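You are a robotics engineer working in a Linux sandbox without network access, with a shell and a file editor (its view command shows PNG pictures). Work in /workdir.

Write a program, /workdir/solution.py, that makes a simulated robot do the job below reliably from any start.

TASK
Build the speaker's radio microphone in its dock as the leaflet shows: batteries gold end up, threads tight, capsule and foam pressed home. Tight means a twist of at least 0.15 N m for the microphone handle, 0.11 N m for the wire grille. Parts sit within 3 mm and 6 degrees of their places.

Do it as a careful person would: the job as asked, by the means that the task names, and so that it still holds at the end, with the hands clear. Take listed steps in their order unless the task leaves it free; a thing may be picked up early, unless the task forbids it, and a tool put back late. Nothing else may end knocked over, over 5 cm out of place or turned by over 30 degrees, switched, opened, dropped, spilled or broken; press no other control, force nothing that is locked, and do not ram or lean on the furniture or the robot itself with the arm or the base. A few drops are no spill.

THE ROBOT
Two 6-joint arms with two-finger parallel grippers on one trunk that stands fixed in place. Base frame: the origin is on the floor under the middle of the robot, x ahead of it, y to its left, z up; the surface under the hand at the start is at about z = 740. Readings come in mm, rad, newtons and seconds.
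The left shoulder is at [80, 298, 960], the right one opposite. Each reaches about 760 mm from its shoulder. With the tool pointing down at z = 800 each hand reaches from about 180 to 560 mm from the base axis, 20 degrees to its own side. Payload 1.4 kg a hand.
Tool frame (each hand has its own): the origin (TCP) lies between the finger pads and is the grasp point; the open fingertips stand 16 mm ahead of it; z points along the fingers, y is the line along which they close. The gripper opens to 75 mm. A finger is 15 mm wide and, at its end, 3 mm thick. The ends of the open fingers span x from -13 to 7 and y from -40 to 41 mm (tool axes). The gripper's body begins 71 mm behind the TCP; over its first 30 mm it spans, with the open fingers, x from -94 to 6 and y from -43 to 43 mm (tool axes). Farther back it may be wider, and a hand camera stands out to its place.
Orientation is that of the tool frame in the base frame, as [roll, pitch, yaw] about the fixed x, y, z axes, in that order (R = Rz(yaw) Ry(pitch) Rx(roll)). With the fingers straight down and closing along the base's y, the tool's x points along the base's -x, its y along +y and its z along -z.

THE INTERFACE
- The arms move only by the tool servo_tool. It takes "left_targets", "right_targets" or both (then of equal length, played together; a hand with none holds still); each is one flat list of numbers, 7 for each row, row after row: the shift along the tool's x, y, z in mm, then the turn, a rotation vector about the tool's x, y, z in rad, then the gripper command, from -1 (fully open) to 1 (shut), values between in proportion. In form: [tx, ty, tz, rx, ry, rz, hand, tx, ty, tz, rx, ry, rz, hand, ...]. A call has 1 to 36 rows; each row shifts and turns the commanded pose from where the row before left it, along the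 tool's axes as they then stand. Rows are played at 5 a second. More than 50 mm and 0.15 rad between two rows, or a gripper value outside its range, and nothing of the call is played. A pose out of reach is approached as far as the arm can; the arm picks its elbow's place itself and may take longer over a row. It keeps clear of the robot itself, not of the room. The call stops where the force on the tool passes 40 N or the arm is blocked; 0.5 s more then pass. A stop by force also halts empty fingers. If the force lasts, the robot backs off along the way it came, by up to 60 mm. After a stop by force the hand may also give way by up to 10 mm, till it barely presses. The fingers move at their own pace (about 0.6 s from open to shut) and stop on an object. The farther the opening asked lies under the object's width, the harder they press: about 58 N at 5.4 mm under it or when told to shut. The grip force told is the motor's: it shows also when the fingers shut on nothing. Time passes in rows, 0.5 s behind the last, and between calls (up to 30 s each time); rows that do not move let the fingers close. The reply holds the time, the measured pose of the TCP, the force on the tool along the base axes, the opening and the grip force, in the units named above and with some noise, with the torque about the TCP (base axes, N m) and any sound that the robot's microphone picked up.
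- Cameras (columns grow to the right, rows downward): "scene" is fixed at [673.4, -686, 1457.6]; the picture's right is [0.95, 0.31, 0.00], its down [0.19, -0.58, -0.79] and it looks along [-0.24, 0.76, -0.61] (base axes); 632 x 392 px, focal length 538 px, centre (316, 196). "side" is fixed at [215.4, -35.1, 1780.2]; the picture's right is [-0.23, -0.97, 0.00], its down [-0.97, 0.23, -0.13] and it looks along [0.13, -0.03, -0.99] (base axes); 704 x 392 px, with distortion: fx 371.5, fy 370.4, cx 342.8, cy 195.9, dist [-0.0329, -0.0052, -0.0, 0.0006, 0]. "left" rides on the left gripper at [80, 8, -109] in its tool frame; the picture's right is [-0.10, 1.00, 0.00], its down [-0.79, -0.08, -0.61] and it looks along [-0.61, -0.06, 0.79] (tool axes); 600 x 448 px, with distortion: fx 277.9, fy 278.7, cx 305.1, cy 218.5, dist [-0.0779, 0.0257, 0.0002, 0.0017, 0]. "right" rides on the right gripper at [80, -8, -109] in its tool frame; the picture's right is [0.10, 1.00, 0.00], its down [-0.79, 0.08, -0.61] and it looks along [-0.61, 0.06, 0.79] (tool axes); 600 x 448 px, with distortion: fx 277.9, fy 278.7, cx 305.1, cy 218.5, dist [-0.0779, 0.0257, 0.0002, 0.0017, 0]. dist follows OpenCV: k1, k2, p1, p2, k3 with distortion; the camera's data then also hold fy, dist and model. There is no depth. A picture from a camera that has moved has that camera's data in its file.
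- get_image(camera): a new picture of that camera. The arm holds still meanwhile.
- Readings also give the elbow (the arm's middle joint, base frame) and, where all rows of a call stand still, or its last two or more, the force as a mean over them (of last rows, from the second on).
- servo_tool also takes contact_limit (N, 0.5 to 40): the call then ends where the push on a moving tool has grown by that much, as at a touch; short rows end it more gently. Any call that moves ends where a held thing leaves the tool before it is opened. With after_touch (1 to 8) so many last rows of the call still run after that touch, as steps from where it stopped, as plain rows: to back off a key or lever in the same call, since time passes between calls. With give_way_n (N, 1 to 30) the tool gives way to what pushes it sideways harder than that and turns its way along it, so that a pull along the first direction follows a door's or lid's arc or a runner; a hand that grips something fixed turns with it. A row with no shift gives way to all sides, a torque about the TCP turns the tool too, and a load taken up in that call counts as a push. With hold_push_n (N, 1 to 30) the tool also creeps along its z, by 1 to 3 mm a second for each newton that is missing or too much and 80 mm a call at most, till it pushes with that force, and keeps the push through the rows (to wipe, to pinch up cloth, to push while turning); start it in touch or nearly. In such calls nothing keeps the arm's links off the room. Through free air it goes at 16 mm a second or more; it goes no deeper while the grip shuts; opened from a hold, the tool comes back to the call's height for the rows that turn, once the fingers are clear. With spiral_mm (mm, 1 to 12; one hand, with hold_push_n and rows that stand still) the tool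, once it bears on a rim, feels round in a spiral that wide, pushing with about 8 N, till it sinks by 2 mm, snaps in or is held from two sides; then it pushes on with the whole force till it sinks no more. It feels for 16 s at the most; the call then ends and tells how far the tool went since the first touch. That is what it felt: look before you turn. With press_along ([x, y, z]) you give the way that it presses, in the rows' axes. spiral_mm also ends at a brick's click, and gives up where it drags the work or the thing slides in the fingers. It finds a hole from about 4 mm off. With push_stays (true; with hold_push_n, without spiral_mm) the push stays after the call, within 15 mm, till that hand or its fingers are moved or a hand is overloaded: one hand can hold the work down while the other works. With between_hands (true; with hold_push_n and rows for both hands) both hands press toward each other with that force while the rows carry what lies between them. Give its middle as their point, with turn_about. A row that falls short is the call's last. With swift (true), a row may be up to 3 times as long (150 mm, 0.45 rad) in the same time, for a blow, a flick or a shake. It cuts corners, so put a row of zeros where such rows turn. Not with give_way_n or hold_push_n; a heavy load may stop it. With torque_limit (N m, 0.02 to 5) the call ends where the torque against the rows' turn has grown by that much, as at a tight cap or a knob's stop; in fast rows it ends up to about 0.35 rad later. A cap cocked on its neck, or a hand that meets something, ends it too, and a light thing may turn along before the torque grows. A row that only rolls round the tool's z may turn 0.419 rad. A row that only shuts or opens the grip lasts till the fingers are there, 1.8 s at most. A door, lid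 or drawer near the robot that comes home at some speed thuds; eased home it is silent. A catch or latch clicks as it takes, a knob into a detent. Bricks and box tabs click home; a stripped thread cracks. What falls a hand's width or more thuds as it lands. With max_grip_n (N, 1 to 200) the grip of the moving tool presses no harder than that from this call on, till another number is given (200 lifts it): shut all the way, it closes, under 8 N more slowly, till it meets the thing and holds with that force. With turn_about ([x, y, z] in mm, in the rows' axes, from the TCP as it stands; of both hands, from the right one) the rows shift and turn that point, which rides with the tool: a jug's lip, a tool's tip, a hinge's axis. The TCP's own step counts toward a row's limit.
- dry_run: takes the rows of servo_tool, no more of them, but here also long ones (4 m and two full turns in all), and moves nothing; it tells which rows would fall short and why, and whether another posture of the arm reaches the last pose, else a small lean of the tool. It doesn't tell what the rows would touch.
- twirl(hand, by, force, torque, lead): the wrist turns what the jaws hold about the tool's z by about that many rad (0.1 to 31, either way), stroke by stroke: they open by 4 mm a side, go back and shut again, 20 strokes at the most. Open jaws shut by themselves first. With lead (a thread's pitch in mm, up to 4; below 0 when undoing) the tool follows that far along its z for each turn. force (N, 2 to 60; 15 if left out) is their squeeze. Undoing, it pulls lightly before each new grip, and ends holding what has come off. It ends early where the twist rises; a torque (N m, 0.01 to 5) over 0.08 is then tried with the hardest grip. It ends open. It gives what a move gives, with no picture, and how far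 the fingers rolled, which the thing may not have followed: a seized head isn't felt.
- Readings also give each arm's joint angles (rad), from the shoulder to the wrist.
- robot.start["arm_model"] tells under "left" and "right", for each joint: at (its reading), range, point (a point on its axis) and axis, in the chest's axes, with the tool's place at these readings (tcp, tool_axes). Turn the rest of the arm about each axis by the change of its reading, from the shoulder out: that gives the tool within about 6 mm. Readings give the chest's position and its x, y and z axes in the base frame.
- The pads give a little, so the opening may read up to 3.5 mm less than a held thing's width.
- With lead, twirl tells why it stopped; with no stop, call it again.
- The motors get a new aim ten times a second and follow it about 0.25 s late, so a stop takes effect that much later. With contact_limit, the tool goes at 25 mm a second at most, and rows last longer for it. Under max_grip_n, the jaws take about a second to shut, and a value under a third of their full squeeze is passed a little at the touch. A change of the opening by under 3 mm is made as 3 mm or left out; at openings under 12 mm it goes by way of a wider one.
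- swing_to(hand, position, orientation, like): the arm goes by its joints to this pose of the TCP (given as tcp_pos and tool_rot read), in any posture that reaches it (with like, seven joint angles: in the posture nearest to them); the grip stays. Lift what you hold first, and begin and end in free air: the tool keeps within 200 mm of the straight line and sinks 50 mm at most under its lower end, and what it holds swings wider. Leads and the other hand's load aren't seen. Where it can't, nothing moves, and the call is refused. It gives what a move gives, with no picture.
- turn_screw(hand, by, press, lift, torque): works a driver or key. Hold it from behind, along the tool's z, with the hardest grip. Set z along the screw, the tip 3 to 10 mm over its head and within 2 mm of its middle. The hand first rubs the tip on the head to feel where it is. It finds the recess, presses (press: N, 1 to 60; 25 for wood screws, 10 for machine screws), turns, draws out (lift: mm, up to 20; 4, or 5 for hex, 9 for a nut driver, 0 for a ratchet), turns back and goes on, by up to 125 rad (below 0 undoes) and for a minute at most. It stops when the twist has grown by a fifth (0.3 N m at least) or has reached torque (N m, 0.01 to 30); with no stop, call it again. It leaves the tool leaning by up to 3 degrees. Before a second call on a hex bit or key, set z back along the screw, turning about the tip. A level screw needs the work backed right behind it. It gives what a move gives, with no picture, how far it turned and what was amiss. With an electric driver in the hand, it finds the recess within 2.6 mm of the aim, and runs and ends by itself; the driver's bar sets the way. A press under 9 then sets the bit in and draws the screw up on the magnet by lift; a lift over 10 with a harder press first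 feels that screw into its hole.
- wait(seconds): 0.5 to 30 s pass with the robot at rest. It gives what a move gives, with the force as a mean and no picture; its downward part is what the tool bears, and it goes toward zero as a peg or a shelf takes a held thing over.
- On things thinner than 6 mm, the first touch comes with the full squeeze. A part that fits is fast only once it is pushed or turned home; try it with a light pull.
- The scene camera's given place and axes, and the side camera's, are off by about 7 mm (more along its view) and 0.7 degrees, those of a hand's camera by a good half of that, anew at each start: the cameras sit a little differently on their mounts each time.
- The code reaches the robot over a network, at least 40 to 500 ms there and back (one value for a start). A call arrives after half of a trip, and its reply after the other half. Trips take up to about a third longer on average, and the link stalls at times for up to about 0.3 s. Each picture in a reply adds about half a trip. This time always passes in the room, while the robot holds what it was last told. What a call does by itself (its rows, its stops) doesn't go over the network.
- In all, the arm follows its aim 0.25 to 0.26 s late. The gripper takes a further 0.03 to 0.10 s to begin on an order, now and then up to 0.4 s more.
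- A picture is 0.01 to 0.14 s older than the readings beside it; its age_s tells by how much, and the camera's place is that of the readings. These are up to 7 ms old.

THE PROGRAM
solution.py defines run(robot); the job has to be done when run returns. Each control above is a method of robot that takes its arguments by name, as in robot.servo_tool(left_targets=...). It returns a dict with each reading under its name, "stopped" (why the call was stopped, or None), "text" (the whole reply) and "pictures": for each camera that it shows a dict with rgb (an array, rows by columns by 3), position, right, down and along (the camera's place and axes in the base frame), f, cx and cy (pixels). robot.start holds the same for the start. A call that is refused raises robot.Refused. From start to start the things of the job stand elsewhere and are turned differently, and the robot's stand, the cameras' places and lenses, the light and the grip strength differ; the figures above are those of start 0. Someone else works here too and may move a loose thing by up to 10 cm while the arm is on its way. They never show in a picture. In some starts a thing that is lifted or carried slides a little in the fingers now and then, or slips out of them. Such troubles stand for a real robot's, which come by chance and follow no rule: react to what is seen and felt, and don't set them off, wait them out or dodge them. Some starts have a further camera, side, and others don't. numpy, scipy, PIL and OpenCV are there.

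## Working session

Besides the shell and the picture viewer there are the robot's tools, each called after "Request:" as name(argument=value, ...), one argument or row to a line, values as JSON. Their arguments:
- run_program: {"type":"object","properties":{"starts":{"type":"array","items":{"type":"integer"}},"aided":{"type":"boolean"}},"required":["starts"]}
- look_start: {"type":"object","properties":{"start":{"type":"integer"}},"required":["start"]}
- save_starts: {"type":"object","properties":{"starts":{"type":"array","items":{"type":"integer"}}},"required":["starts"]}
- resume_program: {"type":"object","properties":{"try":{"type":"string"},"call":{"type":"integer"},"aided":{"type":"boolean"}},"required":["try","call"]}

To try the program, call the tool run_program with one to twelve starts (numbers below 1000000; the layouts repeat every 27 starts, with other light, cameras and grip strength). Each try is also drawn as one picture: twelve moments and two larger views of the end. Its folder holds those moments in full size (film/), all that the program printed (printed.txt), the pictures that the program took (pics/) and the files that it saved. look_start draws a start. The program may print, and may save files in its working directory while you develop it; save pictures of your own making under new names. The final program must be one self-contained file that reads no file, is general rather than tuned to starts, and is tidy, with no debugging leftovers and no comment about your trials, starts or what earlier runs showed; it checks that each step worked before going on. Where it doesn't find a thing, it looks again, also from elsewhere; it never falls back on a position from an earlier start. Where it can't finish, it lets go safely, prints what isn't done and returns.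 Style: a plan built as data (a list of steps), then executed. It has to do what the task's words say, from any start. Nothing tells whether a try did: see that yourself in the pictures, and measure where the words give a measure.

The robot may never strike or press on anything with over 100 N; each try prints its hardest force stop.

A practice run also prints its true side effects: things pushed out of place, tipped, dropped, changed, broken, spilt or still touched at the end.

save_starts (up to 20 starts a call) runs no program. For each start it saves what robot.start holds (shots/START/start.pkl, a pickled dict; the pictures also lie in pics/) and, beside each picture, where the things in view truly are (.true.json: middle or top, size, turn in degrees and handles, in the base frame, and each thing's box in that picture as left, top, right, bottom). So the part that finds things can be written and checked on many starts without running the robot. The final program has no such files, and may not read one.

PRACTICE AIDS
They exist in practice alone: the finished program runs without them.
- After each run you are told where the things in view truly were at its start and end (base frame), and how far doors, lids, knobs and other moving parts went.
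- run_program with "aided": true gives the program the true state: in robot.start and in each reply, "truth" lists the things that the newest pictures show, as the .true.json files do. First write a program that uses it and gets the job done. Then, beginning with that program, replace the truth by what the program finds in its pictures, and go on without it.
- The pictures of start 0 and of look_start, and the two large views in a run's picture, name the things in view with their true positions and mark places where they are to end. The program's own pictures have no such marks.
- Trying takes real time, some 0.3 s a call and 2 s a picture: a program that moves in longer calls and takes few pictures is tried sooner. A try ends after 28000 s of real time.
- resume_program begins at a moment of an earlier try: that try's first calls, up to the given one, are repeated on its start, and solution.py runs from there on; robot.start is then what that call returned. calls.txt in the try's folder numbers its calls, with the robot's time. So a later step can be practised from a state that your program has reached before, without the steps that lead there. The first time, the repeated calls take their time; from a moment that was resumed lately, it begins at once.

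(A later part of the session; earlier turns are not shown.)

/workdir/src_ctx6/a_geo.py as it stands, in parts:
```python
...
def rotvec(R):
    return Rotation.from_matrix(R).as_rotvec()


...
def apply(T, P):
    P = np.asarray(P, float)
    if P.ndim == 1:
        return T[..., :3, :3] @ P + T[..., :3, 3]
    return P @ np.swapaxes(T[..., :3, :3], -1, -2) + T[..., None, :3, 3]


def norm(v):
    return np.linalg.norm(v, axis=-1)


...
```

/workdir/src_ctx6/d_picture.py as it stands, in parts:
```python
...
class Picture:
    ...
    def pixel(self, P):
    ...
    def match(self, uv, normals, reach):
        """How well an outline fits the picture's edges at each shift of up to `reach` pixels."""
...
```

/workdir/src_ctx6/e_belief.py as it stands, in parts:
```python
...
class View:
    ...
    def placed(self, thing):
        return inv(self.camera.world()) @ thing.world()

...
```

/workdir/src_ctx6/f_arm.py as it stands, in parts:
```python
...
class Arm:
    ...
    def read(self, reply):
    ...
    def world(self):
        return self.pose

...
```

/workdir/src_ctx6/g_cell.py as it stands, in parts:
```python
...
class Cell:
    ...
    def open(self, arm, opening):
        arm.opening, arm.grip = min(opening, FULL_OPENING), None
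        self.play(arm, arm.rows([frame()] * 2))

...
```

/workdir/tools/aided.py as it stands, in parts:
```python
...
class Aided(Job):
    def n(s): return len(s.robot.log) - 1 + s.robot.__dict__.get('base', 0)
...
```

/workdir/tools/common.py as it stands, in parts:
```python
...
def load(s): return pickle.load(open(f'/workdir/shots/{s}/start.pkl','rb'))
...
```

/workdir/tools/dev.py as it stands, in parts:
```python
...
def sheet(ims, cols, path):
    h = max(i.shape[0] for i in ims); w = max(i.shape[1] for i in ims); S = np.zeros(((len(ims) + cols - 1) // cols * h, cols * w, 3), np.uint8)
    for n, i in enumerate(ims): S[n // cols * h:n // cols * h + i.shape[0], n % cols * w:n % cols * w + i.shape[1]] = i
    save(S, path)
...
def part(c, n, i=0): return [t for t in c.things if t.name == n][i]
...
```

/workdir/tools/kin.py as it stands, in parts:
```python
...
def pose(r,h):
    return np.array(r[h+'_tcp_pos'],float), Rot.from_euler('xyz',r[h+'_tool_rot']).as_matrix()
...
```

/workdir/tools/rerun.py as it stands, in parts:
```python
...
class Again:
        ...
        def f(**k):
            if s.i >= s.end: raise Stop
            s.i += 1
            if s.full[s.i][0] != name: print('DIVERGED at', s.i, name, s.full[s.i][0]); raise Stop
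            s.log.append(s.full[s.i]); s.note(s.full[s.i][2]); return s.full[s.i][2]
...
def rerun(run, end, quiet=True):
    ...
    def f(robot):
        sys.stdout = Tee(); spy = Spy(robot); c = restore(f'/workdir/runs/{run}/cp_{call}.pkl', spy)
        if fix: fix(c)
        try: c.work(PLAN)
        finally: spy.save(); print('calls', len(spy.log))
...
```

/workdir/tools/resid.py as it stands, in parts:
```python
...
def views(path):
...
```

View /workdir/runs/035_start3/film.png

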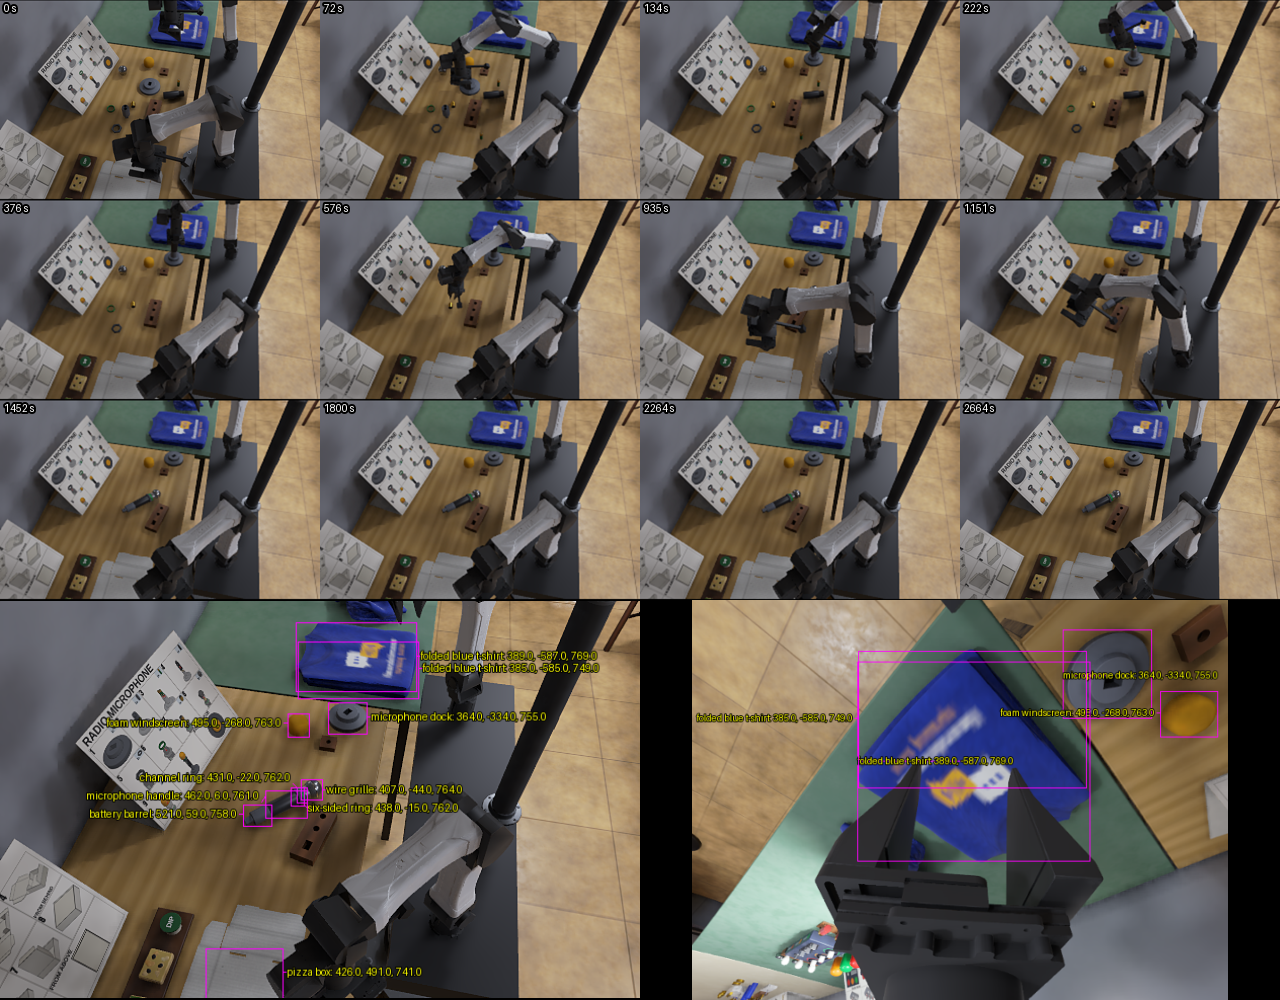

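```bash
cd /workdir && grep -v checkpoint runs/035_start3/out.txt | cut -c1-190 | awk '/STEP channel/{f=1} f' | head -110
```

```text
STEP channel ring
  pick channel ring left cost 11.7 opening 60 direct False
  [244] l w59.8 channel:0.00/190/1.0 est [603.1  76.4 743.7] t0.3 y-0 | [596.0, 139.0, 744.0] t0 y-173.0 z[740.0, 749.0]
Setback: the channel ring is not where it should be.
  [245] review at [603.1  76.4 743.7]
  [253] survey: 3 views, missing []
STEP channel ring
  pick channel ring left cost 10.9 opening 60 direct False
  [255] l w58.8 channel:0.64/191/1.0 est [585.6 141.  743.8] t0.1 y-0 | [596.0, 139.0, 744.0] t0 y-173.0 z[740.0, 749.0]
  [258] l w58.8 channel:0.63/232/1.0 est [585.5 141.  743.8] t0.1 y-0 | [596.0, 139.0, 744.0] t0 y-173.0 z[740.0, 749.0]
  [261] l w38.9 channel:0.77/213/0.9 est [586.3 139.8 786.3] t1.9 y-0 | [597.0, 138.0, 787.0] t0 y-173.0 z[782.0, 791.0]
  [264] l w38.9 channel:0.81/215/0.9 est [309.8 -86.7 781. ] t0.4 y150 | [322.0, -88.0, 781.0] t2 y-23.0 z[776.0, 787.0]
  [271] l w55.9 channel:0.72/190/1.0 est [311.  -90.7 743.9] t0.1 y150 | [324.0, -93.0, 744.0] t0 y-23.0 z[740.0, 749.0]
  pick channel ring right cost 2.6 opening 60 direct True
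  [274] r w59.8 channel:0.79/192/1.0 est [311.  -90.7 743.9] t0.3 y150 | [324.0, -93.0, 744.0] t0 y-23.0 z[740.0, 749.0]
  [277] r w59.8 channel:0.82/228/1.0 est [311.  -90.7 743.9] t0.4 y150 | [324.0, -93.0, 744.0] t0 y-23.0 z[740.0, 749.0]
  [280] r w38.9 channel:0.86/208/0.9 est [313.4 -89.9 784.8] t3.0 y150 | [326.0, -92.0, 785.0] t1 y-23.0 z[780.0, 790.0]
  [282] r w38.4 channel:0.87/203/0.9 dock:0.62/270/0.7 est [ 350.2 -336.8  944.4] t0.4 y124 | [362.0, -338.0, 945.0] t1 y-55.0 z[939.0, 950.0]
  insert channel ring tip [0.2 0.2 1.3] slant 2
  [285] r w38.4 channel:0.82/203/0.9 dock:0.61/280/0.7 est [ 351.3 -332.8  929.3] t0.7 y124 | [363.0, -334.0, 929.0] t2 y-56.0 z[923.0, 934.0]
  inserted after 7 calls at [ 0.4  0.4 -0.4]
  [294] r w53.4 channel:0.73/93/0.5 est [ 351.8 -332.6  906.6] t0.5 y124 | [364.0, -334.0, 906.0] t0 y-53.0 z[902.0, 911.0]
STEP capsule
  pick capsule right cost 7.7 opening 42 direct True
  [296] r w41.4 capsule:0.66/83/1.0 est [497.6  32.4 751.1] t89.9 y106 | [510.0, 30.0, 751.0] t90 y-73.0 z[740.0, 763.0]
  [299] r w41.4 capsule:0.69/95/1.0 est [497.7  32.4 751.2] t89.9 y106 | [510.0, 30.0, 751.0] t90 y-73.0 z[740.0, 763.0]
   [301] stopped: stopped in row 5 (right hand): the held thing left the tool; the commanded pose is now the measured one
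Setback: the right arm was stopped: stopped in row 5 (right hand): the held thing left the tool; the commanded pose is now the measured one.
  [303] review at [493.9  37.5 760. ]
  [311] survey: 3 views, missing []
STEP capsule
  pick capsule right cost 9.1 opening 42 direct True
  [314] r w42.0 capsule:0.71/97/1.0 est [510.7  42.9 751.2] t89.9 y98 | [520.0, 39.0, 752.0] t90 y12.0 z[737.0, 766.0]
  [318] r w42.0 capsule:0.60/119/1.0 est [510.9  42.8 751.2] t90.0 y-72 | [520.0, 39.0, 752.0] t90 y12.0 z[737.0, 766.0]
  [321] r w21.6 capsule:0.87/91/0.8 est [513.7  42.  792.4] t91.3 y-67 | [520.0, 37.0, 791.0] t90 y12.0 z[776.0, 805.0]
Setback: the capsule cannot be put there as it is held.
  [324] r w21.6 capsule:0.84/91/0.8 est [312.4 -87.1 791.6] t89.9 y134 | [325.0, -88.0, 789.0] t88 y-45.0 z[776.0, 802.0]
  [330] r w38.6 capsule:0.64/94/1.0 est [310.3 -89.3 751.2] t90.0 y135 | [323.0, -92.0, 752.0] t90 y-45.0 z[739.0, 764.0]
  [330] review at [509.3  44.5 760. ]
  [337] survey: 3 views, missing []
STEP capsule
  pick capsule left cost 6.1 opening 42 direct True
  [339] l w42.0 capsule:0.68/91/1.0 est [309.6 -89.7 751.2] t90.0 y135 | [323.0, -92.0, 752.0] t90 y-45.0 z[739.0, 764.0]
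  [343] l w42.0 capsule:0.58/114/1.0 est [309.5 -89.7 751.2] t90.1 y135 | [323.0, -92.0, 752.0] t90 y-45.0 z[739.0, 764.0]
  [346] l w21.9 capsule:0.69/92/0.8 est [309.6 -90.4 791.2] t91.0 y139 | [323.0, -93.0, 790.0] t90 y-45.0 z[778.0, 803.0]
  [349] l w21.8 capsule:0.54/93/0.8 dock:None est [ 349.4 -332.9  955.5] t0.3 y-56 | [362.0, -335.0, 956.0] t1 y-154.0 z[939.0, 972.0]
  insert capsule tip [ 5.5 -1.3 19.7] slant 76
  [354] l w21.8 capsule:0.59/84/0.7 dock:None est [ 349.2 -332.6  939.2] t0.2 y-57 | [363.0, -334.0, 939.0] t0 y-154.0 z[922.0, 955.0]
  [359] l w21.8 capsule:0.62/81/0.7 dock:None est [ 351.7 -332.   938.2] t0.4 y-56 | [364.0, -335.0, 938.0] t0 y-154.0 z[922.0, 955.0]
  inserted after 11 calls at [0.7 1.4 0.6]
  [364] l w36.8 capsule:0.75/76/0.8 est [ 351.8 -331.3  928.7] t0.5 y-57 | [364.0, -334.0, 928.0] t0 y-154.0 z[912.0, 945.0]
  [368] r w4.2 capsule:0.67/62/0.8 est [ 351.9 -332.1  928.9] t0.6 y-58 | [364.0, -334.0, 928.0] t0 y-154.0 z[912.0, 945.0]
  [383] r w4.2 capsule:0.55/59/0.7 est [ 351.2 -331.5  926.9] t0.3 y-58 | [364.0, -334.0, 927.0] t0 y-154.0 z[911.0, 944.0]
  pressed capsule heard snap max force 27
STEP grille
  pick grille right cost 2.9 opening 67 direct True
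  [385] r w67.7 grille:0.74/108/1.0 est [ 610.4 -172.5  766.2] t0.1 y-0 | [621.0, -174.0, 766.0] t0 y-179.0 z[740.0, 792.0]
  [389] r w67.7 grille:0.60/150/1.0 est [ 610.7 -172.9  766.2] t0.1 y-0 | [621.0, -174.0, 766.0] t0 y-179.0 z[740.0, 792.0]
  [395] r w46.3 grille:0.70/129/0.9 est [ 610.5 -172.2  819.1] t0.9 y0 | [619.0, -174.0, 817.0] t0 y-179.0 z[791.0, 843.0]
  [399] r w46.3 grille:0.73/122/0.9 dock:0.74/229/0.6 est [ 353.1 -336.1  987.8] t6.3 y136 | [366.0, -338.0, 984.0] t1 y-43.0 z[958.0, 1011.0]
  insert grille tip [ 3.8 -3.9 12.5] slant 21
  [401] r w46.3 grille:0.68/126/0.9 dock:0.76/184/0.5 est [ 350.6 -329.6  976.8] t0.6 y137 | [363.0, -331.0, 971.0] t6 y-42.0 z[942.0, 1001.0]
  [403] r w46.3 grille:0.59/125/0.9 dock:0.75/189/0.5 est [ 350.7 -330.5  975.5] t0.4 y137 | [363.0, -332.0, 970.0] t6 y-43.0 z[941.0, 999.0]
  [405] r w46.3 grille:0.63/126/0.9 dock:0.73/204/0.5 est [ 350.8 -331.5  952.2] t0.6 y137 | [364.0, -334.0, 947.0] t5 y-43.0 z[918.0, 976.0]
  [413] r w46.2 grille:0.61/122/0.9 dock:0.71/212/0.6 est [ 351.6 -332.8  951.1] t0.8 y137 | [365.0, -335.0, 945.0] t0 y-44.0 z[918.0, 971.0]
  [422] r w46.2 grille:0.61/133/0.9 dock:0.71/207/0.5 est [ 350.5 -333.   952. ] t0.4 y137 | [363.0, -335.0, 947.0] t0 y-45.0 z[921.0, 973.0]
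  [434] r w46.2 grille:0.61/127/0.9 dock:0.74/205/0.5 est [ 351.3 -333.   952. ] t0.5 y137 | [364.0, -335.0, 946.0] t0 y-45.0 z[920.0, 972.0]
  [441] r w46.3 grille:0.62/127/0.9 dock:0.74/203/0.5 est [ 350.  -333.5  949.6] t0.5 y137 | [363.0, -335.0, 942.0] t0 y-45.0 z[916.0, 968.0]
  [451] r w46.3 grille:0.59/126/0.9 dock:0.71/205/0.5 est [ 349.1 -333.4  952.3] t0.4 y137 | [362.0, -336.0, 945.0] t1 y-45.0 z[918.0, 971.0]
  inserted after 57 calls at [-1.  -0.7  9.3]
Setback: the part does not go in.
  [460] r w46.3 grille:0.66/118/0.9 est [326.  -88.9 803.2] t3.2 y-91 | [341.0, -90.0, 801.0] t76 y121.0 z[761.0, 841.0]
  [466] r w63.4 grille:0.38/96/1.0 est [309.5 -89.  766. ] t0.0 y-90 | [323.0, -89.0, 764.0] t88 y134.0 z[728.0, 799.0]
  [466] review at [ 348.7 -335.3  760. ]
  [550] survey: 39 views, missing ['six-sided ring']
STEP handle
  pick handle right cost 4.3 opening 58 direct True
  [554] r w58.4 handle:0.28/41/0.2 est [361.4 -36.1 759.7] t89.8 y-134 | [375.0, -37.0, 761.0] t88 y-50.0 z[734.0, 788.0]
  [558] r w58.4 handle:None est [361.4 -36.1 759.7] t89.8 y-134 | [375.0, -37.0, 761.0] t88 y-50.0 z[734.0, 788.0]
   [560] stopped: stopped in row 4 (right hand): the held thing left the tool; the commanded pose is now the measured one
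Setback: the right arm was stopped: stopped in row 4 (right hand): the held thing left the tool; the commanded pose is now the measured one.
  [562] review at [359.4 -39.7 760. ]
  [655] survey: 39 views, missing ['channel ring']
STEP handle
  pick handle right cost 7.8 opening 58 direct True
  [657] r w58.0 handle:0.36/102/0.4 est [391.2  -7.1 758.7] t89.5 y47 | [376.0, -41.0, 761.0] t88 y-47.0 z[734.0, 789.0]
  [660] r w58.0 handle:0.36/121/0.5 est [391.2  -7.1 758.7] t89.5 y47 | [376.0, -41.0, 761.0] t88 y-47.0 z[734.0, 789.0]
  [663] r w37.6 handle:0.43/113/0.4 est [392.9  -7.2 791.6] t90.0 y143 | [378.0, -41.0, 792.0] t89 y-45.0 z[765.0, 819.0]
  [666] r w37.6 handle:0.37/112/0.4 dock:0.39/79/0.2 est [ 343.5 -335.1  902.9] t2.0 y133 | [357.0, -336.0, 946.0] t1 y-26.0 z[894.0, 999.0]
  insert handle tip [-1.9  1.1 63.8] slant 75
  [668] r w37.6 handle:0.35/114/0.5 dock:0.39/76/0.2 est [ 349.  -334.9  897.3] t0.9 y135 | [364.0, -334.0, 941.0] t2 y-23.0 z[888.0, 994.0]
  [687] r w37.6 handle:0.34/113/0.4 dock:0.42/80/0.2 est [ 348.7 -334.9  884.2] t0.6 y135 | [363.0, -333.0, 928.0] t2 y-23.0 z[874.0, 981.0]
  inserted after 21 calls at [-0.8 -0.3 16.7]
Setback: the handle is not where it should be.
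  [691] r w37.6 handle:0.55/109/0.4 est [495.   23.8 790.7] t88.1 y132 | [475.0, -11.0, 795.0] t88 y-47.0 z[765.0, 824.0]
  [701] r w53.6 handle:0.31/120/0.5 est [489.5  31.  759. ] t90.0 y135 | [462.0, 4.0, 761.0] t88 y-47.0 z[737.0, 786.0]
While recovering, the handle is not where it should be.
  [702] review at [ 345.6 -322.8  760. ]
  [790] survey: 39 views, missing ['six-sided ring', 'capsule']
STEP barrel
  pick barrel right cost 10.1 opening 56 direct False
  [792] r w55.6 barrel:0.12/53/0.2 est [446.3   3.  758.3] t90.3 y-46 | [521.0, 59.0, 759.0] t88 y128.0 z[734.0, 783.0]
  [795] r w55.6 barrel:None est [446.4   2.9 758.3] t90.3 y-46 | [521.0, 59.0, 759.0] t88 y128.0 z[734.0, 783.0]
Setback: the barrel was missed.
  [798] review at [446.4   2.9 758.3]
  [884] survey: 39 views, missing ['barrel', 'six-sided ring', 'channel ring']
STEP barrel
Setback: the barrel is not found.
  [885] review at [ 294.5 -209.3  760. ]
  [971] survey: 39 views, missing ['six-sided ring', 'channel ring', 'capsule']
```

```bash
cd /workdir && rm -f view/a.png && cat > /tmp/t1.py <<'E'
exec(open('/workdir/tools/rerun.py').read())
rec=[]
_l=Aided.look
def look(s,arm):
    v=_l(s,arm)
    if arm.load: 
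        t=arm.load; x=s.robot.T[t.name][0]; v.zoomed=None
        rec.append((s.n(), apply(t.pose,t.shape.middle), np.degrees(rotvec(t.pose[:3,:3]@rec[0][4].T)) if rec else 0, apply(inv(arm.world()),np.array(x['centre'])+[-11.5,1.5,0]), t.pose[:3,:3], v.picture.pixel(apply(v.placed(t),t.shape.middle))))
    return v
Aided.look=look
c=rerun('035_start3',425)
for r in rec: print(r[:4])
g=part(c,'grille')
ims=[]
for v in c.views[-8:]:
    r=[x for x in rec if x[0]==v.call]
    u=(r[0][5]*2).astype(int) if r else np.array([600,430]); h=170
    ims.append(cv2.resize(v.image[u[1]-h:u[1]+h,u[0]-h:u[0]+h],(400,400))); print(v.call,end=' ')
sheet(ims,4,'view/a.png')
E
python3 /tmp/t1.py
```

```text
(395, array([-1. , -0.1,  1.5]), 0, array([-3.4,  2.3,  3. ]))
(399, array([-0.2, -0.1,  0.7]), array([ 0. , -5.6,  0. ]), array([-1.6,  1.3,  4.3]))
(401, array([ 0.5, -0. , -0.7]), array([-0.2, -5.1, -0.4]), array([-1.5,  0.9,  4.8]))
(403, array([ 0.7, -0. , -1. ]), array([-0.3, -4.8, -0.6]), array([-1.3,  0.9,  4.1]))
(405, array([ 0.8, -0. , -1. ]), array([-0.5, -4.9, -0.8]), array([-2.1,  1.7,  3.5]))
(413, array([ 0.6, -0. , -0.7]), array([-0.7, -4.8, -1.3]), array([-2.1,  1.9,  4.7]))
(422, array([ 0.4, -0. ,  0.5]), array([-0.9, -5.3, -1.5]), array([-1.8,  1. ,  5. ]))
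389 395 399 401 403 405 413 422 
```

View /workdir/view/a.png

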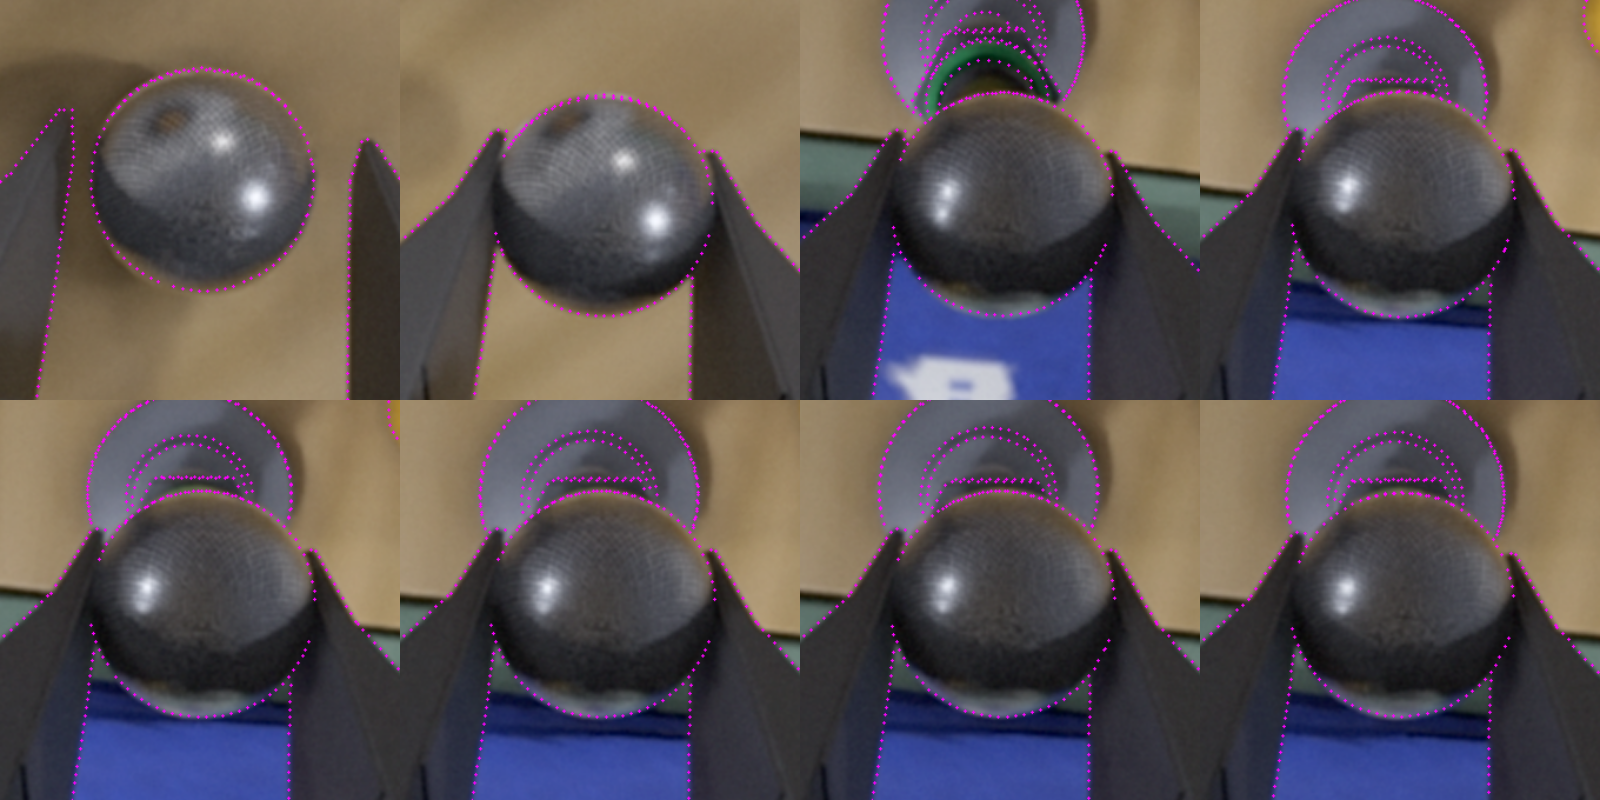

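```bash
cd /workdir && grep -v checkpoint runs/035_start2/out.txt | cut -c1-175 | awk '/STEP six/{f=1} /STEP channel/{f=0} /STEP foam/{f=1} f' ; echo; grep -v checkpoint runs/035_start7/out.txt | cut -c1-175 | awk '/STEP grille/{f=1} f' | grep -v stroke
```

```text
STEP six-sided ring
  pick six-sided ring right cost 8.0 opening 28 direct False
  [173] r w28.3 six-sid:0.85/198/0.9 est [520.9 -96.2 744.1] t0.3 y39 | [522.0, -103.0, 744.0] t0 y-81.0 z[740.0, 749.0]
  [179] r w28.3 six-sid:0.73/214/0.8 est [520.9 -96.2 744.1] t0.3 y39 | [522.0, -103.0, 744.0] t0 y-81.0 z[740.0, 749.0]
  [182] r w7.0 six-sid:0.93/188/0.7 est [521.7 -95.4 783.5] t0.9 y39 | [523.0, -102.0, 784.0] t0 y-81.0 z[779.0, 788.0]
  [184] r w7.0 six-sid:0.89/189/0.7 est [374.3  28.1 784.5] t0.3 y15 | [377.0, 23.0, 785.0] t1 y-106.0 z[779.0, 790.0]
  [190] r w24.2 six-sid:0.89/194/0.9 est [375.1  30.  744. ] t0.1 y15 | [378.0, 25.0, 744.0] t0 y-106.0 z[740.0, 749.0]
  pick six-sided ring left cost 1.0 opening 28 direct True
  [193] l w28.3 six-sid:0.86/208/0.9 est [375.3  29.7 744.1] t0.2 y15 | [378.0, 25.0, 744.0] t0 y-106.0 z[740.0, 749.0]
  [196] l w28.3 six-sid:0.82/226/0.8 est [375.3  29.8 744.1] t0.3 y15 | [378.0, 25.0, 744.0] t0 y-106.0 z[740.0, 749.0]
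  [199] l w7.3 six-sid:0.82/189/0.7 est [376.6  30.5 785.1] t0.7 y16 | [379.0, 25.0, 785.0] t0 y-105.0 z[781.0, 790.0]
  [201] l w7.3 six-sid:0.80/189/0.7 dock:0.66/287/0.7 est [379.9 379.8 942.6] t0.7 y30 | [386.0, 374.0, 943.0] t1 y-90.0 z[937.0, 948.0]
  insert six-sided ring tip [-9.7 15.5  2.5] slant 0
  [203] l w7.3 six-sid:0.78/191/0.7 dock:0.63/296/0.7 est [380.5 376.4 929.6] t0.5 y31 | [387.0, 371.0, 930.0] t1 y-90.0 z[924.0, 935.0]
  [210] l w7.3 six-sid:0.82/189/0.7 dock:0.65/293/0.7 est [380.7 375.  928. ] t0.6 y30 | [387.0, 370.0, 928.0] t1 y-90.0 z[923.0, 933.0]
  [218] l w7.3 six-sid:0.83/189/0.7 dock:0.66/296/0.8 est [380.7 375.4 928.5] t0.1 y30 | [387.0, 370.0, 928.0] t1 y-90.0 z[923.0, 933.0]
  [226] l w7.3 six-sid:0.81/189/0.7 dock:0.66/295/0.7 est [381.  375.2 927. ] t0.4 y31 | [387.0, 370.0, 927.0] t2 y-90.0 z[922.0, 933.0]
  [233] l w7.3 six-sid:0.83/188/0.7 dock:0.65/296/0.8 est [380.1 375.6 928.7] t0.2 y30 | [386.0, 370.0, 929.0] t2 y-91.0 z[923.0, 934.0]
  [240] l w7.0 six-sid:0.80/188/0.7 dock:0.65/296/0.7 est [381.  376.5 929.4] t0.1 y30 | [387.0, 371.0, 929.0] t2 y-91.0 z[924.0, 935.0]
  inserted after 44 calls at [ 0.4  1.2 24.5]
Setback: the part does not go in.
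  [248] l w7.0 six-sid:0.77/187/0.7 est [448.   30.6 784.3] t0.1 y-60 | [451.0, 25.0, 785.0] t3 y178.0 z[779.0, 791.0]
  [254] l w24.2 six-sid:0.82/222/0.9 est [447.3  31.  744. ] t0.1 y-62 | [450.0, 25.0, 744.0] t0 y178.0 z[740.0, 749.0]
  [254] review at [364.7 385.2 760. ]
  [260] survey: 3 views, missing []
STEP six-sided ring
  pick six-sided ring left cost 1.0 opening 28 direct True
  [262] l w29.9 six-sid:0.87/206/0.9 est [447.4  31.2 744.1] t0.2 y-62 | [450.0, 25.0, 744.0] t0 y178.0 z[740.0, 749.0]
  [265] l w26.8 six-sid:0.81/219/0.9 est [447.5  31.3 744.1] t0.3 y-62 | [450.0, 25.0, 744.0] t0 y178.0 z[740.0, 749.0]
  [271] l w6.2 six-sid:0.85/195/0.8 est [447.9  31.6 780.8] t0.4 y-61 | [450.0, 25.0, 782.0] t1 y178.0 z[777.0, 787.0]
  [274] l w6.2 six-sid:0.82/195/0.8 dock:0.60/283/0.7 est [383.1 377.  946.5] t0.5 y-120 | [388.0, 371.0, 948.0] t1 y119.0 z[943.0, 952.0]
  insert six-sided ring tip [18.6 -0.4  7.4] slant 0
  [278] l w6.2 six-sid:0.83/194/0.8 dock:0.65/293/0.7 est [380.  376.1 928.4] t0.3 y-120 | [385.0, 371.0, 929.0] t1 y119.0 z[924.0, 934.0]
  inserted after 6 calls at [ 0.6 -1.2 20.5]
  [285] l w22.4 six-sid:0.72/103/0.5 est [380.6 375.2 897.1] t0.5 y-117 | [387.0, 370.0, 897.0] t0 y122.0 z[893.0, 902.0]
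STEP foam
  pick foam right cost 9.1 opening 75 direct False
  [427] r w74.9 foam:0.89/138/1.0 est [623.5 -74.2 763.5] t0.3 y-0 | [625.0, -82.0, 763.0] t0 y50.0 z[740.0, 786.0]
  [432] r w74.9 foam:0.73/152/1.0 est [623.5 -74.2 763.5] t0.3 y-0 | [625.0, -82.0, 763.0] t0 y50.0 z[740.0, 786.0]
  [437] r w52.5 foam:0.79/109/0.7 est [623.6 -73.7 821.8] t13.2 y-0 | [624.0, -82.0, 822.0] t0 y50.0 z[798.0, 845.0]
  [439] r w52.5 foam:0.80/109/0.7 est [449.6  42.8 803.9] t0.1 y15 | [452.0, 36.0, 804.0] t13 y65.0 z[773.0, 836.0]
  [446] r w74.6 foam:0.91/129/1.0 est [446.3  40.6 763.9] t0.0 y15 | [449.0, 34.0, 763.0] t0 y65.0 z[740.0, 786.0]
  pick foam left cost 1.1 opening 75 direct True
  [449] l w74.9 foam:0.92/125/1.0 est [446.6  41.  763.6] t0.0 y15 | [449.0, 34.0, 763.0] t0 y65.0 z[740.0, 786.0]
  [452] l w74.9 foam:0.86/162/1.0 est [446.6  41.1 763.6] t0.1 y15 | [449.0, 34.0, 763.0] t0 y65.0 z[740.0, 786.0]
  [458] l w49.1 foam:0.25/136/0.8 est [448.3  42.  820.8] t0.4 y15 | [450.0, 35.0, 820.0] t1 y66.0 z[797.0, 844.0]
Setback: the foam is not where it should be.
  [464] l w49.1 foam:0.25/135/0.8 est [448.4  44.8 804.6] t0.2 y-30 | [450.0, 38.0, 804.0] t0 y21.0 z[781.0, 827.0]
While recovering, the foam is not where it should be.
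  [472] l w74.1 foam:0.88/128/1.0 est [444.7  44.1 763.9] t0.0 y-30 | [447.0, 38.0, 763.0] t0 y21.0 z[740.0, 786.0]
  [472] review at [444.7  44.1 763.9]
  [478] survey: 3 views, missing []
STEP foam
  pick foam left cost 1.1 opening 75 direct True
  [480] l w74.1 foam:0.90/121/1.0 est [444.6  44.1 763.9] t0.1 y-30 | [447.0, 38.0, 763.0] t0 y21.0 z[740.0, 786.0]
  [483] l w74.1 foam:0.82/166/1.0 est [444.7  44.1 763.9] t0.1 y-30 | [447.0, 38.0, 763.0] t0 y21.0 z[740.0, 786.0]
  [490] l w51.0 foam:0.33/131/0.8 est [445.6  42.9 819.7] t0.3 y-30 | [448.0, 37.0, 820.0] t0 y21.0 z[797.0, 843.0]
Setback: the foam is not where it should be.
  [493] l w51.0 foam:0.57/101/0.7 est [378.6  43.  794.9] t57.1 y63 | [380.0, 38.0, 804.0] t0 y126.0 z[781.0, 828.0]
While recovering, the left hand does not reach.
  [504] l w74.9 foam:0.26/149/1.0 est [375.5  43.1 769.4] t90.0 y45 | [388.0, 30.0, 763.0] t0 y116.0 z[740.0, 786.0]
While recovering, the foam is not where it should be.
  [505] review at [375.5  43.1 769.4]
  [511] survey: 3 views, missing []
STEP foam
  pick foam left cost 1.1 opening 75 direct True
  [513] l w74.9 foam:0.92/119/1.0 est [386.3  35.7 763.9] t0.0 y0 | [388.0, 30.0, 763.0] t0 y116.0 z[740.0, 786.0]
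  [516] l w74.9 foam:0.86/165/1.0 est [386.3  35.7 763.8] t0.0 y0 | [388.0, 30.0, 763.0] t0 y116.0 z[740.0, 786.0]
  [519] l w52.5 foam:0.37/134/0.8 est [386.   35.7 821.3] t0.1 y0 | [388.0, 30.0, 820.0] t0 y116.0 z[797.0, 844.0]
  [522] l w52.5 foam:0.36/136/0.8 dock:0.67/241/0.7 est [ 381.4  374.4 1004.4] t0.7 y179 | [387.0, 369.0, 1003.0] t1 y-65.0 z[979.0, 1027.0]
  insert foam tip [-0.3 -1.2  4. ] slant 7
  [524] l w52.5 foam:0.40/136/0.8 dock:0.63/245/0.7 est [379.4 375.9 992. ] t0.3 y-180 | [385.0, 370.0, 991.0] t0 y-64.0 z[968.0, 1014.0]
  [526] l w56.7 foam:0.88/148/0.9 dock:0.64/255/0.7 est [379.3 376.5 977.1] t0.1 y-180 | [385.0, 371.0, 975.0] t0 y-65.0 z[952.0, 999.0]
  inserted after 7 calls at [0.7 1.3 1.7]
  [533] l w72.5 foam:0.94/118/1.0 est [380.8 375.4 949.7] t0.1 y-180 | [387.0, 370.0, 949.0] t0 y-63.0 z[926.0, 973.0]
  [535] l w56.7 foam:0.95/117/1.0 est [381.  375.2 949.6] t0.2 y-179 | [387.0, 370.0, 949.0] t0 y-63.0 z[926.0, 973.0]
  [546] l w20.5 foam:0.96/101/0.9 est [380.6 375.8 948.6] t0.3 y-179 | [387.0, 370.0, 948.0] t0 y-63.0 z[925.0, 971.0]
  pressed foam heard snap max force 16
The microphone is built.
calls 548 cpu 85

STEP grille
  pick grille right cost 1.0 opening 67 direct True
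  [281] r w67.1 grille:0.55/123/1.0 est [ 265.1 -297.1  766.6] t0.1 y0 | [274.0, -296.0, 766.0] t0 y137.0 z[740.0, 792.0]
  [285] r w67.1 grille:0.70/157/1.0 est [ 264.8 -297.9  766.6] t0.0 y0 | [274.0, -296.0, 766.0] t0 y137.0 z[740.0, 792.0]
  [288] r w46.1 grille:0.70/141/0.9 est [ 267.7 -298.1  822.9] t1.9 y-0 | [277.0, -297.0, 821.0] t1 y136.0 z[794.0, 848.0]
  [291] r w45.6 grille:0.50/140/0.9 dock:0.66/262/0.7 est [ 387.9 -287.5  985.7] t1.7 y-121 | [396.0, -286.0, 986.0] t4 y14.0 z[958.0, 1014.0]
  insert grille tip [ 0.1 -0.5 10.9] slant 2
  [295] r w45.6 grille:0.64/142/0.9 dock:0.70/263/0.7 est [ 385.8 -285.7  977. ] t5.7 y-120 | [394.0, -284.0, 976.0] t4 y16.0 z[948.0, 1004.0]
  [297] r w45.6 grille:0.70/141/0.9 dock:0.76/252/0.7 est [ 386.9 -284.5  976.3] t0.6 y-118 | [395.0, -283.0, 974.0] t8 y18.0 z[944.0, 1005.0]
  [302] r w45.6 grille:0.70/139/0.9 dock:0.71/268/0.7 est [ 386.5 -285.4  953.2] t0.6 y-118 | [395.0, -284.0, 951.0] t8 y18.0 z[921.0, 981.0]
  [312] r w45.6 grille:0.61/142/0.9 dock:0.73/270/0.7 est [ 386.7 -285.2  952.7] t0.1 y-119 | [395.0, -284.0, 951.0] t4 y17.0 z[923.0, 979.0]
  inserted after 23 calls at [ 4.3 -1.2  2.9]
  [318] r w61.5 grille:0.80/121/1.0 est [ 386.1 -284.6  942.8] t0.3 y-119 | [395.0, -283.0, 941.0] t0 y17.0 z[915.0, 967.0]
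  [320] r w61.5 grille:0.86/123/1.0 est [ 386.9 -284.3  941.2] t0.3 y-118 | [395.0, -283.0, 941.0] t0 y17.0 z[915.0, 967.0]
   [340] stopped: stopped in row 3 (right hand): the torque grew by the amount asked; the commanded pose is now the measured one
   [349] stopped: stopped in row 2 (right hand): the torque grew by the amount asked; the commanded pose is now the measured one
  [358] r w61.0 grille:0.87/125/1.0 est [ 387.  -284.7  937.9] t0.2 y-117 | [395.0, -284.0, 937.0] t0 y11.0 z[911.0, 963.0]
  screwed grille turned 12.7
STEP foam
  pick foam right cost 1.0 opening 75 direct True
  [361] r w75.0 foam:0.94/121/1.0 est [ 476.5 -221.5  763.9] t0.3 y0 | [484.0, -220.0, 763.0] t0 y45.0 z[740.0, 786.0]
  [364] r w75.0 foam:0.87/159/1.0 est [ 476.5 -221.5  763.9] t0.3 y0 | [484.0, -220.0, 763.0] t0 y45.0 z[740.0, 786.0]
  [370] r w49.0 foam:0.30/126/0.8 est [ 476.7 -221.5  821.8] t0.3 y-0 | [484.0, -220.0, 820.0] t0 y46.0 z[796.0, 843.0]
Setback: the foam is not where it should be.
  [376] r w49.0 foam:0.28/122/0.8 est [305.7 -55.1 804.8] t0.6 y45 | [314.0, -55.0, 804.0] t0 y90.0 z[781.0, 827.0]
While recovering, the foam is not where it should be.
  [384] r w74.1 foam:0.95/119/1.0 est [307.7 -53.1 764. ] t0.0 y45 | [316.0, -53.0, 763.0] t0 y91.0 z[740.0, 786.0]
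  [384] review at [ 476.2 -221.4  760. ]
  [390] survey: 3 views, missing []
STEP foam
  pick foam right cost 1.0 opening 75 direct True
  [392] r w74.1 foam:0.89/119/1.0 est [307.8 -53.3 764. ] t0.0 y45 | [316.0, -53.0, 763.0] t0 y91.0 z[740.0, 786.0]
  [395] r w74.1 foam:0.78/159/1.0 est [307.8 -53.3 764. ] t0.0 y45 | [316.0, -53.0, 763.0] t0 y91.0 z[740.0, 786.0]
  [398] r w48.9 foam:0.38/120/0.8 est [308.  -53.7 820.9] t0.1 y45 | [316.0, -54.0, 820.0] t0 y92.0 z[796.0, 843.0]
  [401] r w48.9 foam:0.38/125/0.8 dock:0.67/251/0.7 est [ 387.1 -286.2 1006.4] t0.6 y78 | [396.0, -285.0, 1005.0] t1 y125.0 z[981.0, 1028.0]
  insert foam tip [-0.4  1.6  3.2] slant 0
  [403] r w48.9 foam:0.42/123/0.8 dock:0.64/259/0.7 est [ 385.2 -285.2  992.5] t0.6 y77 | [394.0, -284.0, 990.0] t0 y124.0 z[967.0, 1014.0]
  [405] r w57.7 foam:0.92/146/0.9 dock:0.65/271/0.7 est [ 386.5 -284.2  979. ] t0.8 y78 | [395.0, -283.0, 977.0] t1 y125.0 z[953.0, 1000.0]
  inserted after 11 calls at [0.5 1.  2.3]
  [416] r w72.8 foam:0.97/120/1.0 est [ 386.8 -284.   950.1] t0.3 y79 | [395.0, -283.0, 948.0] t0 y127.0 z[925.0, 971.0]
  [418] r w21.8 foam:0.97/105/0.9 est [ 387.  -283.9  949.9] t0.2 y79 | [395.0, -283.0, 948.0] t0 y127.0 z[925.0, 971.0]
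  [429] r w21.8 foam:0.97/105/0.9 est [ 386.9 -283.5  948.7] t0.5 y79 | [395.0, -283.0, 948.0] t0 y127.0 z[925.0, 971.0]
  pressed foam heard  max force 18
The microphone is built.
calls 431 cpu 68
```

```bash
cd /workdir && cat > /tmp/t2.py <<'E'
exec(open('/workdir/tools/rerun.py').read())
import glob
_l=Aided.look
rec=[]; last={}
def look(s,arm):
    t=arm.load; p=t and t.pose
    v=_l(s,arm)
    if t:
        R=arm.world()[:3,:3]; d=R@(apply(t.pose,t.shape.middle)-apply(p,t.shape.middle)); a=np.degrees(rotvec(t.pose[:3,:3]@p[:3,:3].T))
        first=last.get('t') is not t
        if norm(d)>.9 or norm(a)>1.8: rec.append('%d %s %s d%s a%s w%.1f sc%.2f'%(s.n(),t.name,'FIRST' if first else '',d,a,arm.width,v.seen[t].score if v.seen.get(t) else -1))
    last['t']=t
    return v
Aided.look=look
for run in sys.argv[1:]:
    cps=sorted(int(f.split('cp_')[1][:-4]) for f in glob.glob(f'runs/{run}/cp_*.pkl')); rec.clear()
    log=pickle.load(open(f'runs/{run}/log.pkl','rb')); n=len(log)-1; del log
    for e in cps[1:]+[n]:
        if e<470 or run!='035_start3': rerun(run,e)
    print(run); print('\n'.join(rec))
E
(python3 /tmp/t2.py 035_start1 035_start2 > /tmp/o1.txt 2>&1 &  python3 /tmp/t2.py 035_start3 035_start7 > /tmp/o2.txt 2>&1; wait); cat /tmp/o1.txt /tmp/o2.txt; grep -l "left the tool" runs/*/out.txt | while read f; do echo $f; grep -B3 "^Setback.*left the tool" $f | cut -c1-120 | grep -v "^Setback"; done | head -40
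```

```text
035_start1
37 dock FIRST d[ 0.5 -0.2 -0.2] a[-0.1 -3.   0.1] w60.5 sc0.75
57 barrel  d[ 0.2 -0.2 -1.5] a[ 1.1 -0.7  0.6] w34.9 sc0.78
126 battery FIRST d[ 0.2 -0.9 -0.3] a[0.2 0.7 0. ] w13.0 sc0.89
159 handle  d[0.1 0.4 1.5] a[-0.2  0.5 -0.6] w38.2 sc0.68
238 six-sided ring FIRST d[ 0.3 -0.8 -0.3] a[ 0.5 -0.2  2.7] w7.2 sc0.90
303 capsule FIRST d[0.2 1.  0.1] a[-0.2 -0.3 -0.8] w21.6 sc0.74
336 grille FIRST d[ 0.2  0.1 -0. ] a[-0.3 -3.7  0. ] w47.2 sc0.60
338 grille  d[ 0.4 -1.6  1.7] a[0.8 6.9 0.2] w47.2 sc0.85
035_start2
271 six-sided ring FIRST d[0.3 0.8 0.3] a[-0.5 -0.  -0.3] w6.2 sc0.85
340 capsule FIRST d[ 0.3 -0.2 -0.3] a[ 0.1 -0.7  2. ] w21.6 sc0.69
377 grille FIRST d[-0.4 -0.5 -0.3] a[-0.6  1.6  0.7] w46.8 sc0.60
437 foam FIRST d[ 0.5  0.4 -1.1] a[  0.1 -13.3  -0.4] w52.5 sc0.79
439 foam  d[ 0.9  0.9 -0.9] a[ 0.1 -0.2 -0.2] w52.5 sc0.80
runs/017_start16/out.txt
runs/025_start3/out.txt
runs/025_start4/out.txt
runs/027_start1/out.txt
runs/033_start6/out.txt
  [145] l w58.0 handle:0.57/330/1.0    handle est [560.7 141.9 759.3] tilt 90.0 yaw -37 | true [563.0, 149.0, 760.0] til
  [148] l w38.4 handle:0.67/315/0.9    handle est [560.9 140.7 806. ] tilt 89.9 yaw 9 | true [563.0, 148.0, 806.0] tilt 
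   [149] stopped: stopped in row 5 (left hand): the held thing left the tool; the commanded pose is now the measured one
runs/035_start3/out.txt
  [296] r w41.4 capsule:0.66/83/1.0 est [497.6  32.4 751.1] t89.9 y106 | [510.0, 30.0, 751.0] t90 y-73.0 z[740.0, 763.0]
  [299] r w41.4 capsule:0.69/95/1.0 est [497.7  32.4 751.2] t89.9 y106 | [510.0, 30.0, 751.0] t90 y-73.0 z[740.0, 763.0]
   [301] stopped: stopped in row 5 (right hand): the held thing left the tool; the commanded pose is now the measured on
--
  [554] r w58.4 handle:0.28/41/0.2 est [361.4 -36.1 759.7] t89.8 y-134 | [375.0, -37.0, 761.0] t88 y-50.0 z[734.0, 788.0
  [558] r w58.4 handle:None est [361.4 -36.1 759.7] t89.8 y-134 | [375.0, -37.0, 761.0] t88 y-50.0 z[734.0, 788.0]
   [560] stopped: stopped in row 4 (right hand): the held thing left the tool; the commanded pose is now the measured onbash:  6272 Killed                     python3 /tmp/t2.py 035_start3 035_start7 > /tmp/o2.txt 2>&1
```

```bash
cd /workdir && cat > tools/heldz.py <<'E'
# est - true height of held parts, picture by picture
import sys, glob, re
for d in sorted(glob.glob(f'/workdir/runs/{sys.argv[1]}*')):
    out=[]; last=None
    for l in open(d+'/out.txt'):
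        m=re.match(r'  \[(\d+)\] \w w([\d.]+) ([\w -]+?):.* est \[(.*?)\] t([\d.]+).*\| \[(.*?)\] t(\d+)',l)
        if l.startswith('  pick'): out.append('\n  '+l.split()[1][:5])
        if l.startswith('  insert '): out.append('I')
        if l.startswith('  inserted'): out.append('/')
        if m:
            e=[float(x) for x in m[4].split()]; t=[float(x) for x in m[6].split(',')]
            if len(sys.argv)<3 or m[3].startswith(sys.argv[2]): out.append('%.1f'%(e[2]-t[2]))
    print(d.split('/')[-1],' '.join(out)[:1100])
E
python3 tools/heldz.py 035 | cut -c1-110 | paste -sd' ' | sed 's/035_/\n035_/g'
```

```text
035_start1    dock -0.2 -0.2 0.0 0.3 -0.2    barre 0.3 0.2 -0.1 0.3 0.4    barre 0.4 0.4 -0.3 -0.2 I -0.4 / -0.5    batte -0.1 -0.1 0.0 0.3 I 0.3 / 0.3    batte 0.0 0.0 -0.4 -0.7 I -0.4 / 0.1    handl -0.6 -0.6 -0.2 0.4 I 0.9 2.3 / -0.1 -0.6 0.3    six-s 0.1 0.1 0.4 0.4 0.1    six-s 0.2 0.2 -0.8 -0.8 I -1.1 / 0.0    chann -0.1 -0.1 -0.1 -0.5 I -0.4 / 0.4    capsu -0.8    capsu -0.8 -0.8 0.2 -1.7 I -1.5 / -1.3 -0.8 -0.7    grill 0.3 0.3 0.4 2.3 I 1.6 1.8 / 0.2 0.1 0.2    foam 0.7 0.7 1.1 -0.1 I -0.4 1.3 / 1.1 1.2 1.0 
035_start2    dock -0.3 -0.3 -0.4 1.0 -0.1    barre 0.4 0.4 -0.8 0.3 I 0.5 / -0.4    batte 0.1 0.1 0.7 -0.2 I 0.0 -0.4 / 0.2    batte -0.1 -0.1 -0.1 -0.3 I -0.6 / 0.2    handl -0.6 -0.6 0.5 0.4 I 1.2 0.6 / 0.0 -0.4 0.2    six-s 0.1 0.1 -0.5 -0.5 0.0    six-s 0.1 0.1 0.1 -0.4 I -0.4 0.0 0.5 0.0 -0.3 0.4 / -0.7 0.0    six-s 0.1 0.1 -1.2 -1.5 I -0.6 / 0.1    chann 0.0 0.0 -0.6 -0.1 I 0.2 / 0.7    capsu 0.3 0.3 1.0 -0.2 -0.8    capsu -0.7 -0.6 0.5 0.1 I -0.3 / -0.5 -0.2 -1.1    grill 0.0 0.0 0.0 0.1 I 0.6 0.4 0.6 / -0.5 -0.5 -1.0    foam 0.5 0.5 -0.2 -0.1 0.9    foam 0.6 0.6 0.8 0.6 0.9    foam 0.9 0.9 -0.3 -9.1 6.4    foam 0.9 0.8 1.3 1.4 I 1.0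 2.1 / 0.7 0.6 0.6 
035_start3    dock -0.2 -0.2 2.1 2.6 -0.1    barre 0.4 0.2 1.2 1.2 I 0.9 / -0.3    batte 0.0 0.0 0.0 -1.9 I -2.0 / 0.2    batte 0.0 0.0 -0.3 -2.1 I -2.2 / 0.2    handl -0.7 -0.6 0.3 0.1 I 0.0 -0.1 -0.5 / -0.2 -0.5 0.5    six-s 0.1 0.1 -1.3 -0.7 0.1    six-s 0.1 0.0 0.6 0.3 I 0.8 / -0.2    chann -0.3    chann -0.2 -0.2 -0.7 0.0 -0.1    chann -0.1 -0.1 -0.2 -0.6 I 0.3 / 0.6    capsu 0.1 0.2    capsu -0.8 -0.8 1.4 2.6 -0.8    capsu -0.8 -0.8 1.2 -0.5 I 0.2 0.2 / 0.7 0.9 -0.1    grill 0.2 0.2 2.1 3.8 I 5.8 5.5 5.2 6.1 5.0 6.0 7.6 7.3 / 2.2 2.0    handl -1.3 -1.3    handl -2.3 -2.3 -0.4 -43.1 I -43.7 -43.8 / -4.3 -2.0    barre -0.7 -0.7    barre 0.6    barre 0.7 0.7    barre 1.2    barre 1.6 
035_start7    dock -0.2 -0.2 0.7 1.7 -0.1    barre 0.3 0.3 -0.7 1.3 I 0.7 / -0.2    batte -0.2 -0.1 -0.4 0.2 I 0.1 / 0.5    batte -0.2 -0.2 1.5 1.2 I 1.2 / 0.2    handl -0.7 -0.7 2.0 1.6 I 2.0 1.9 / -0.1 -0.3 0.3    six-s 0.1 0.1 0.2 0.8 I 0.5 / 1.1    chann -0.2 -0.2 -0.9 0.9 I -0.1 / 1.1    capsu 0.2 0.2 -0.1 1.8 I 2.8 2.2 / 2.3 2.2 1.3    grill 0.6 0.6 1.9 -0.3 I 1.0 2.3 2.2 1.7 / 1.8 0.2 0.9    foam 0.9 0.9 1.8 0.8 1.0    foam 1.0 1.0 0.9 1.4 I 2.5 2.0 / 2.1 1.9 0.7
```

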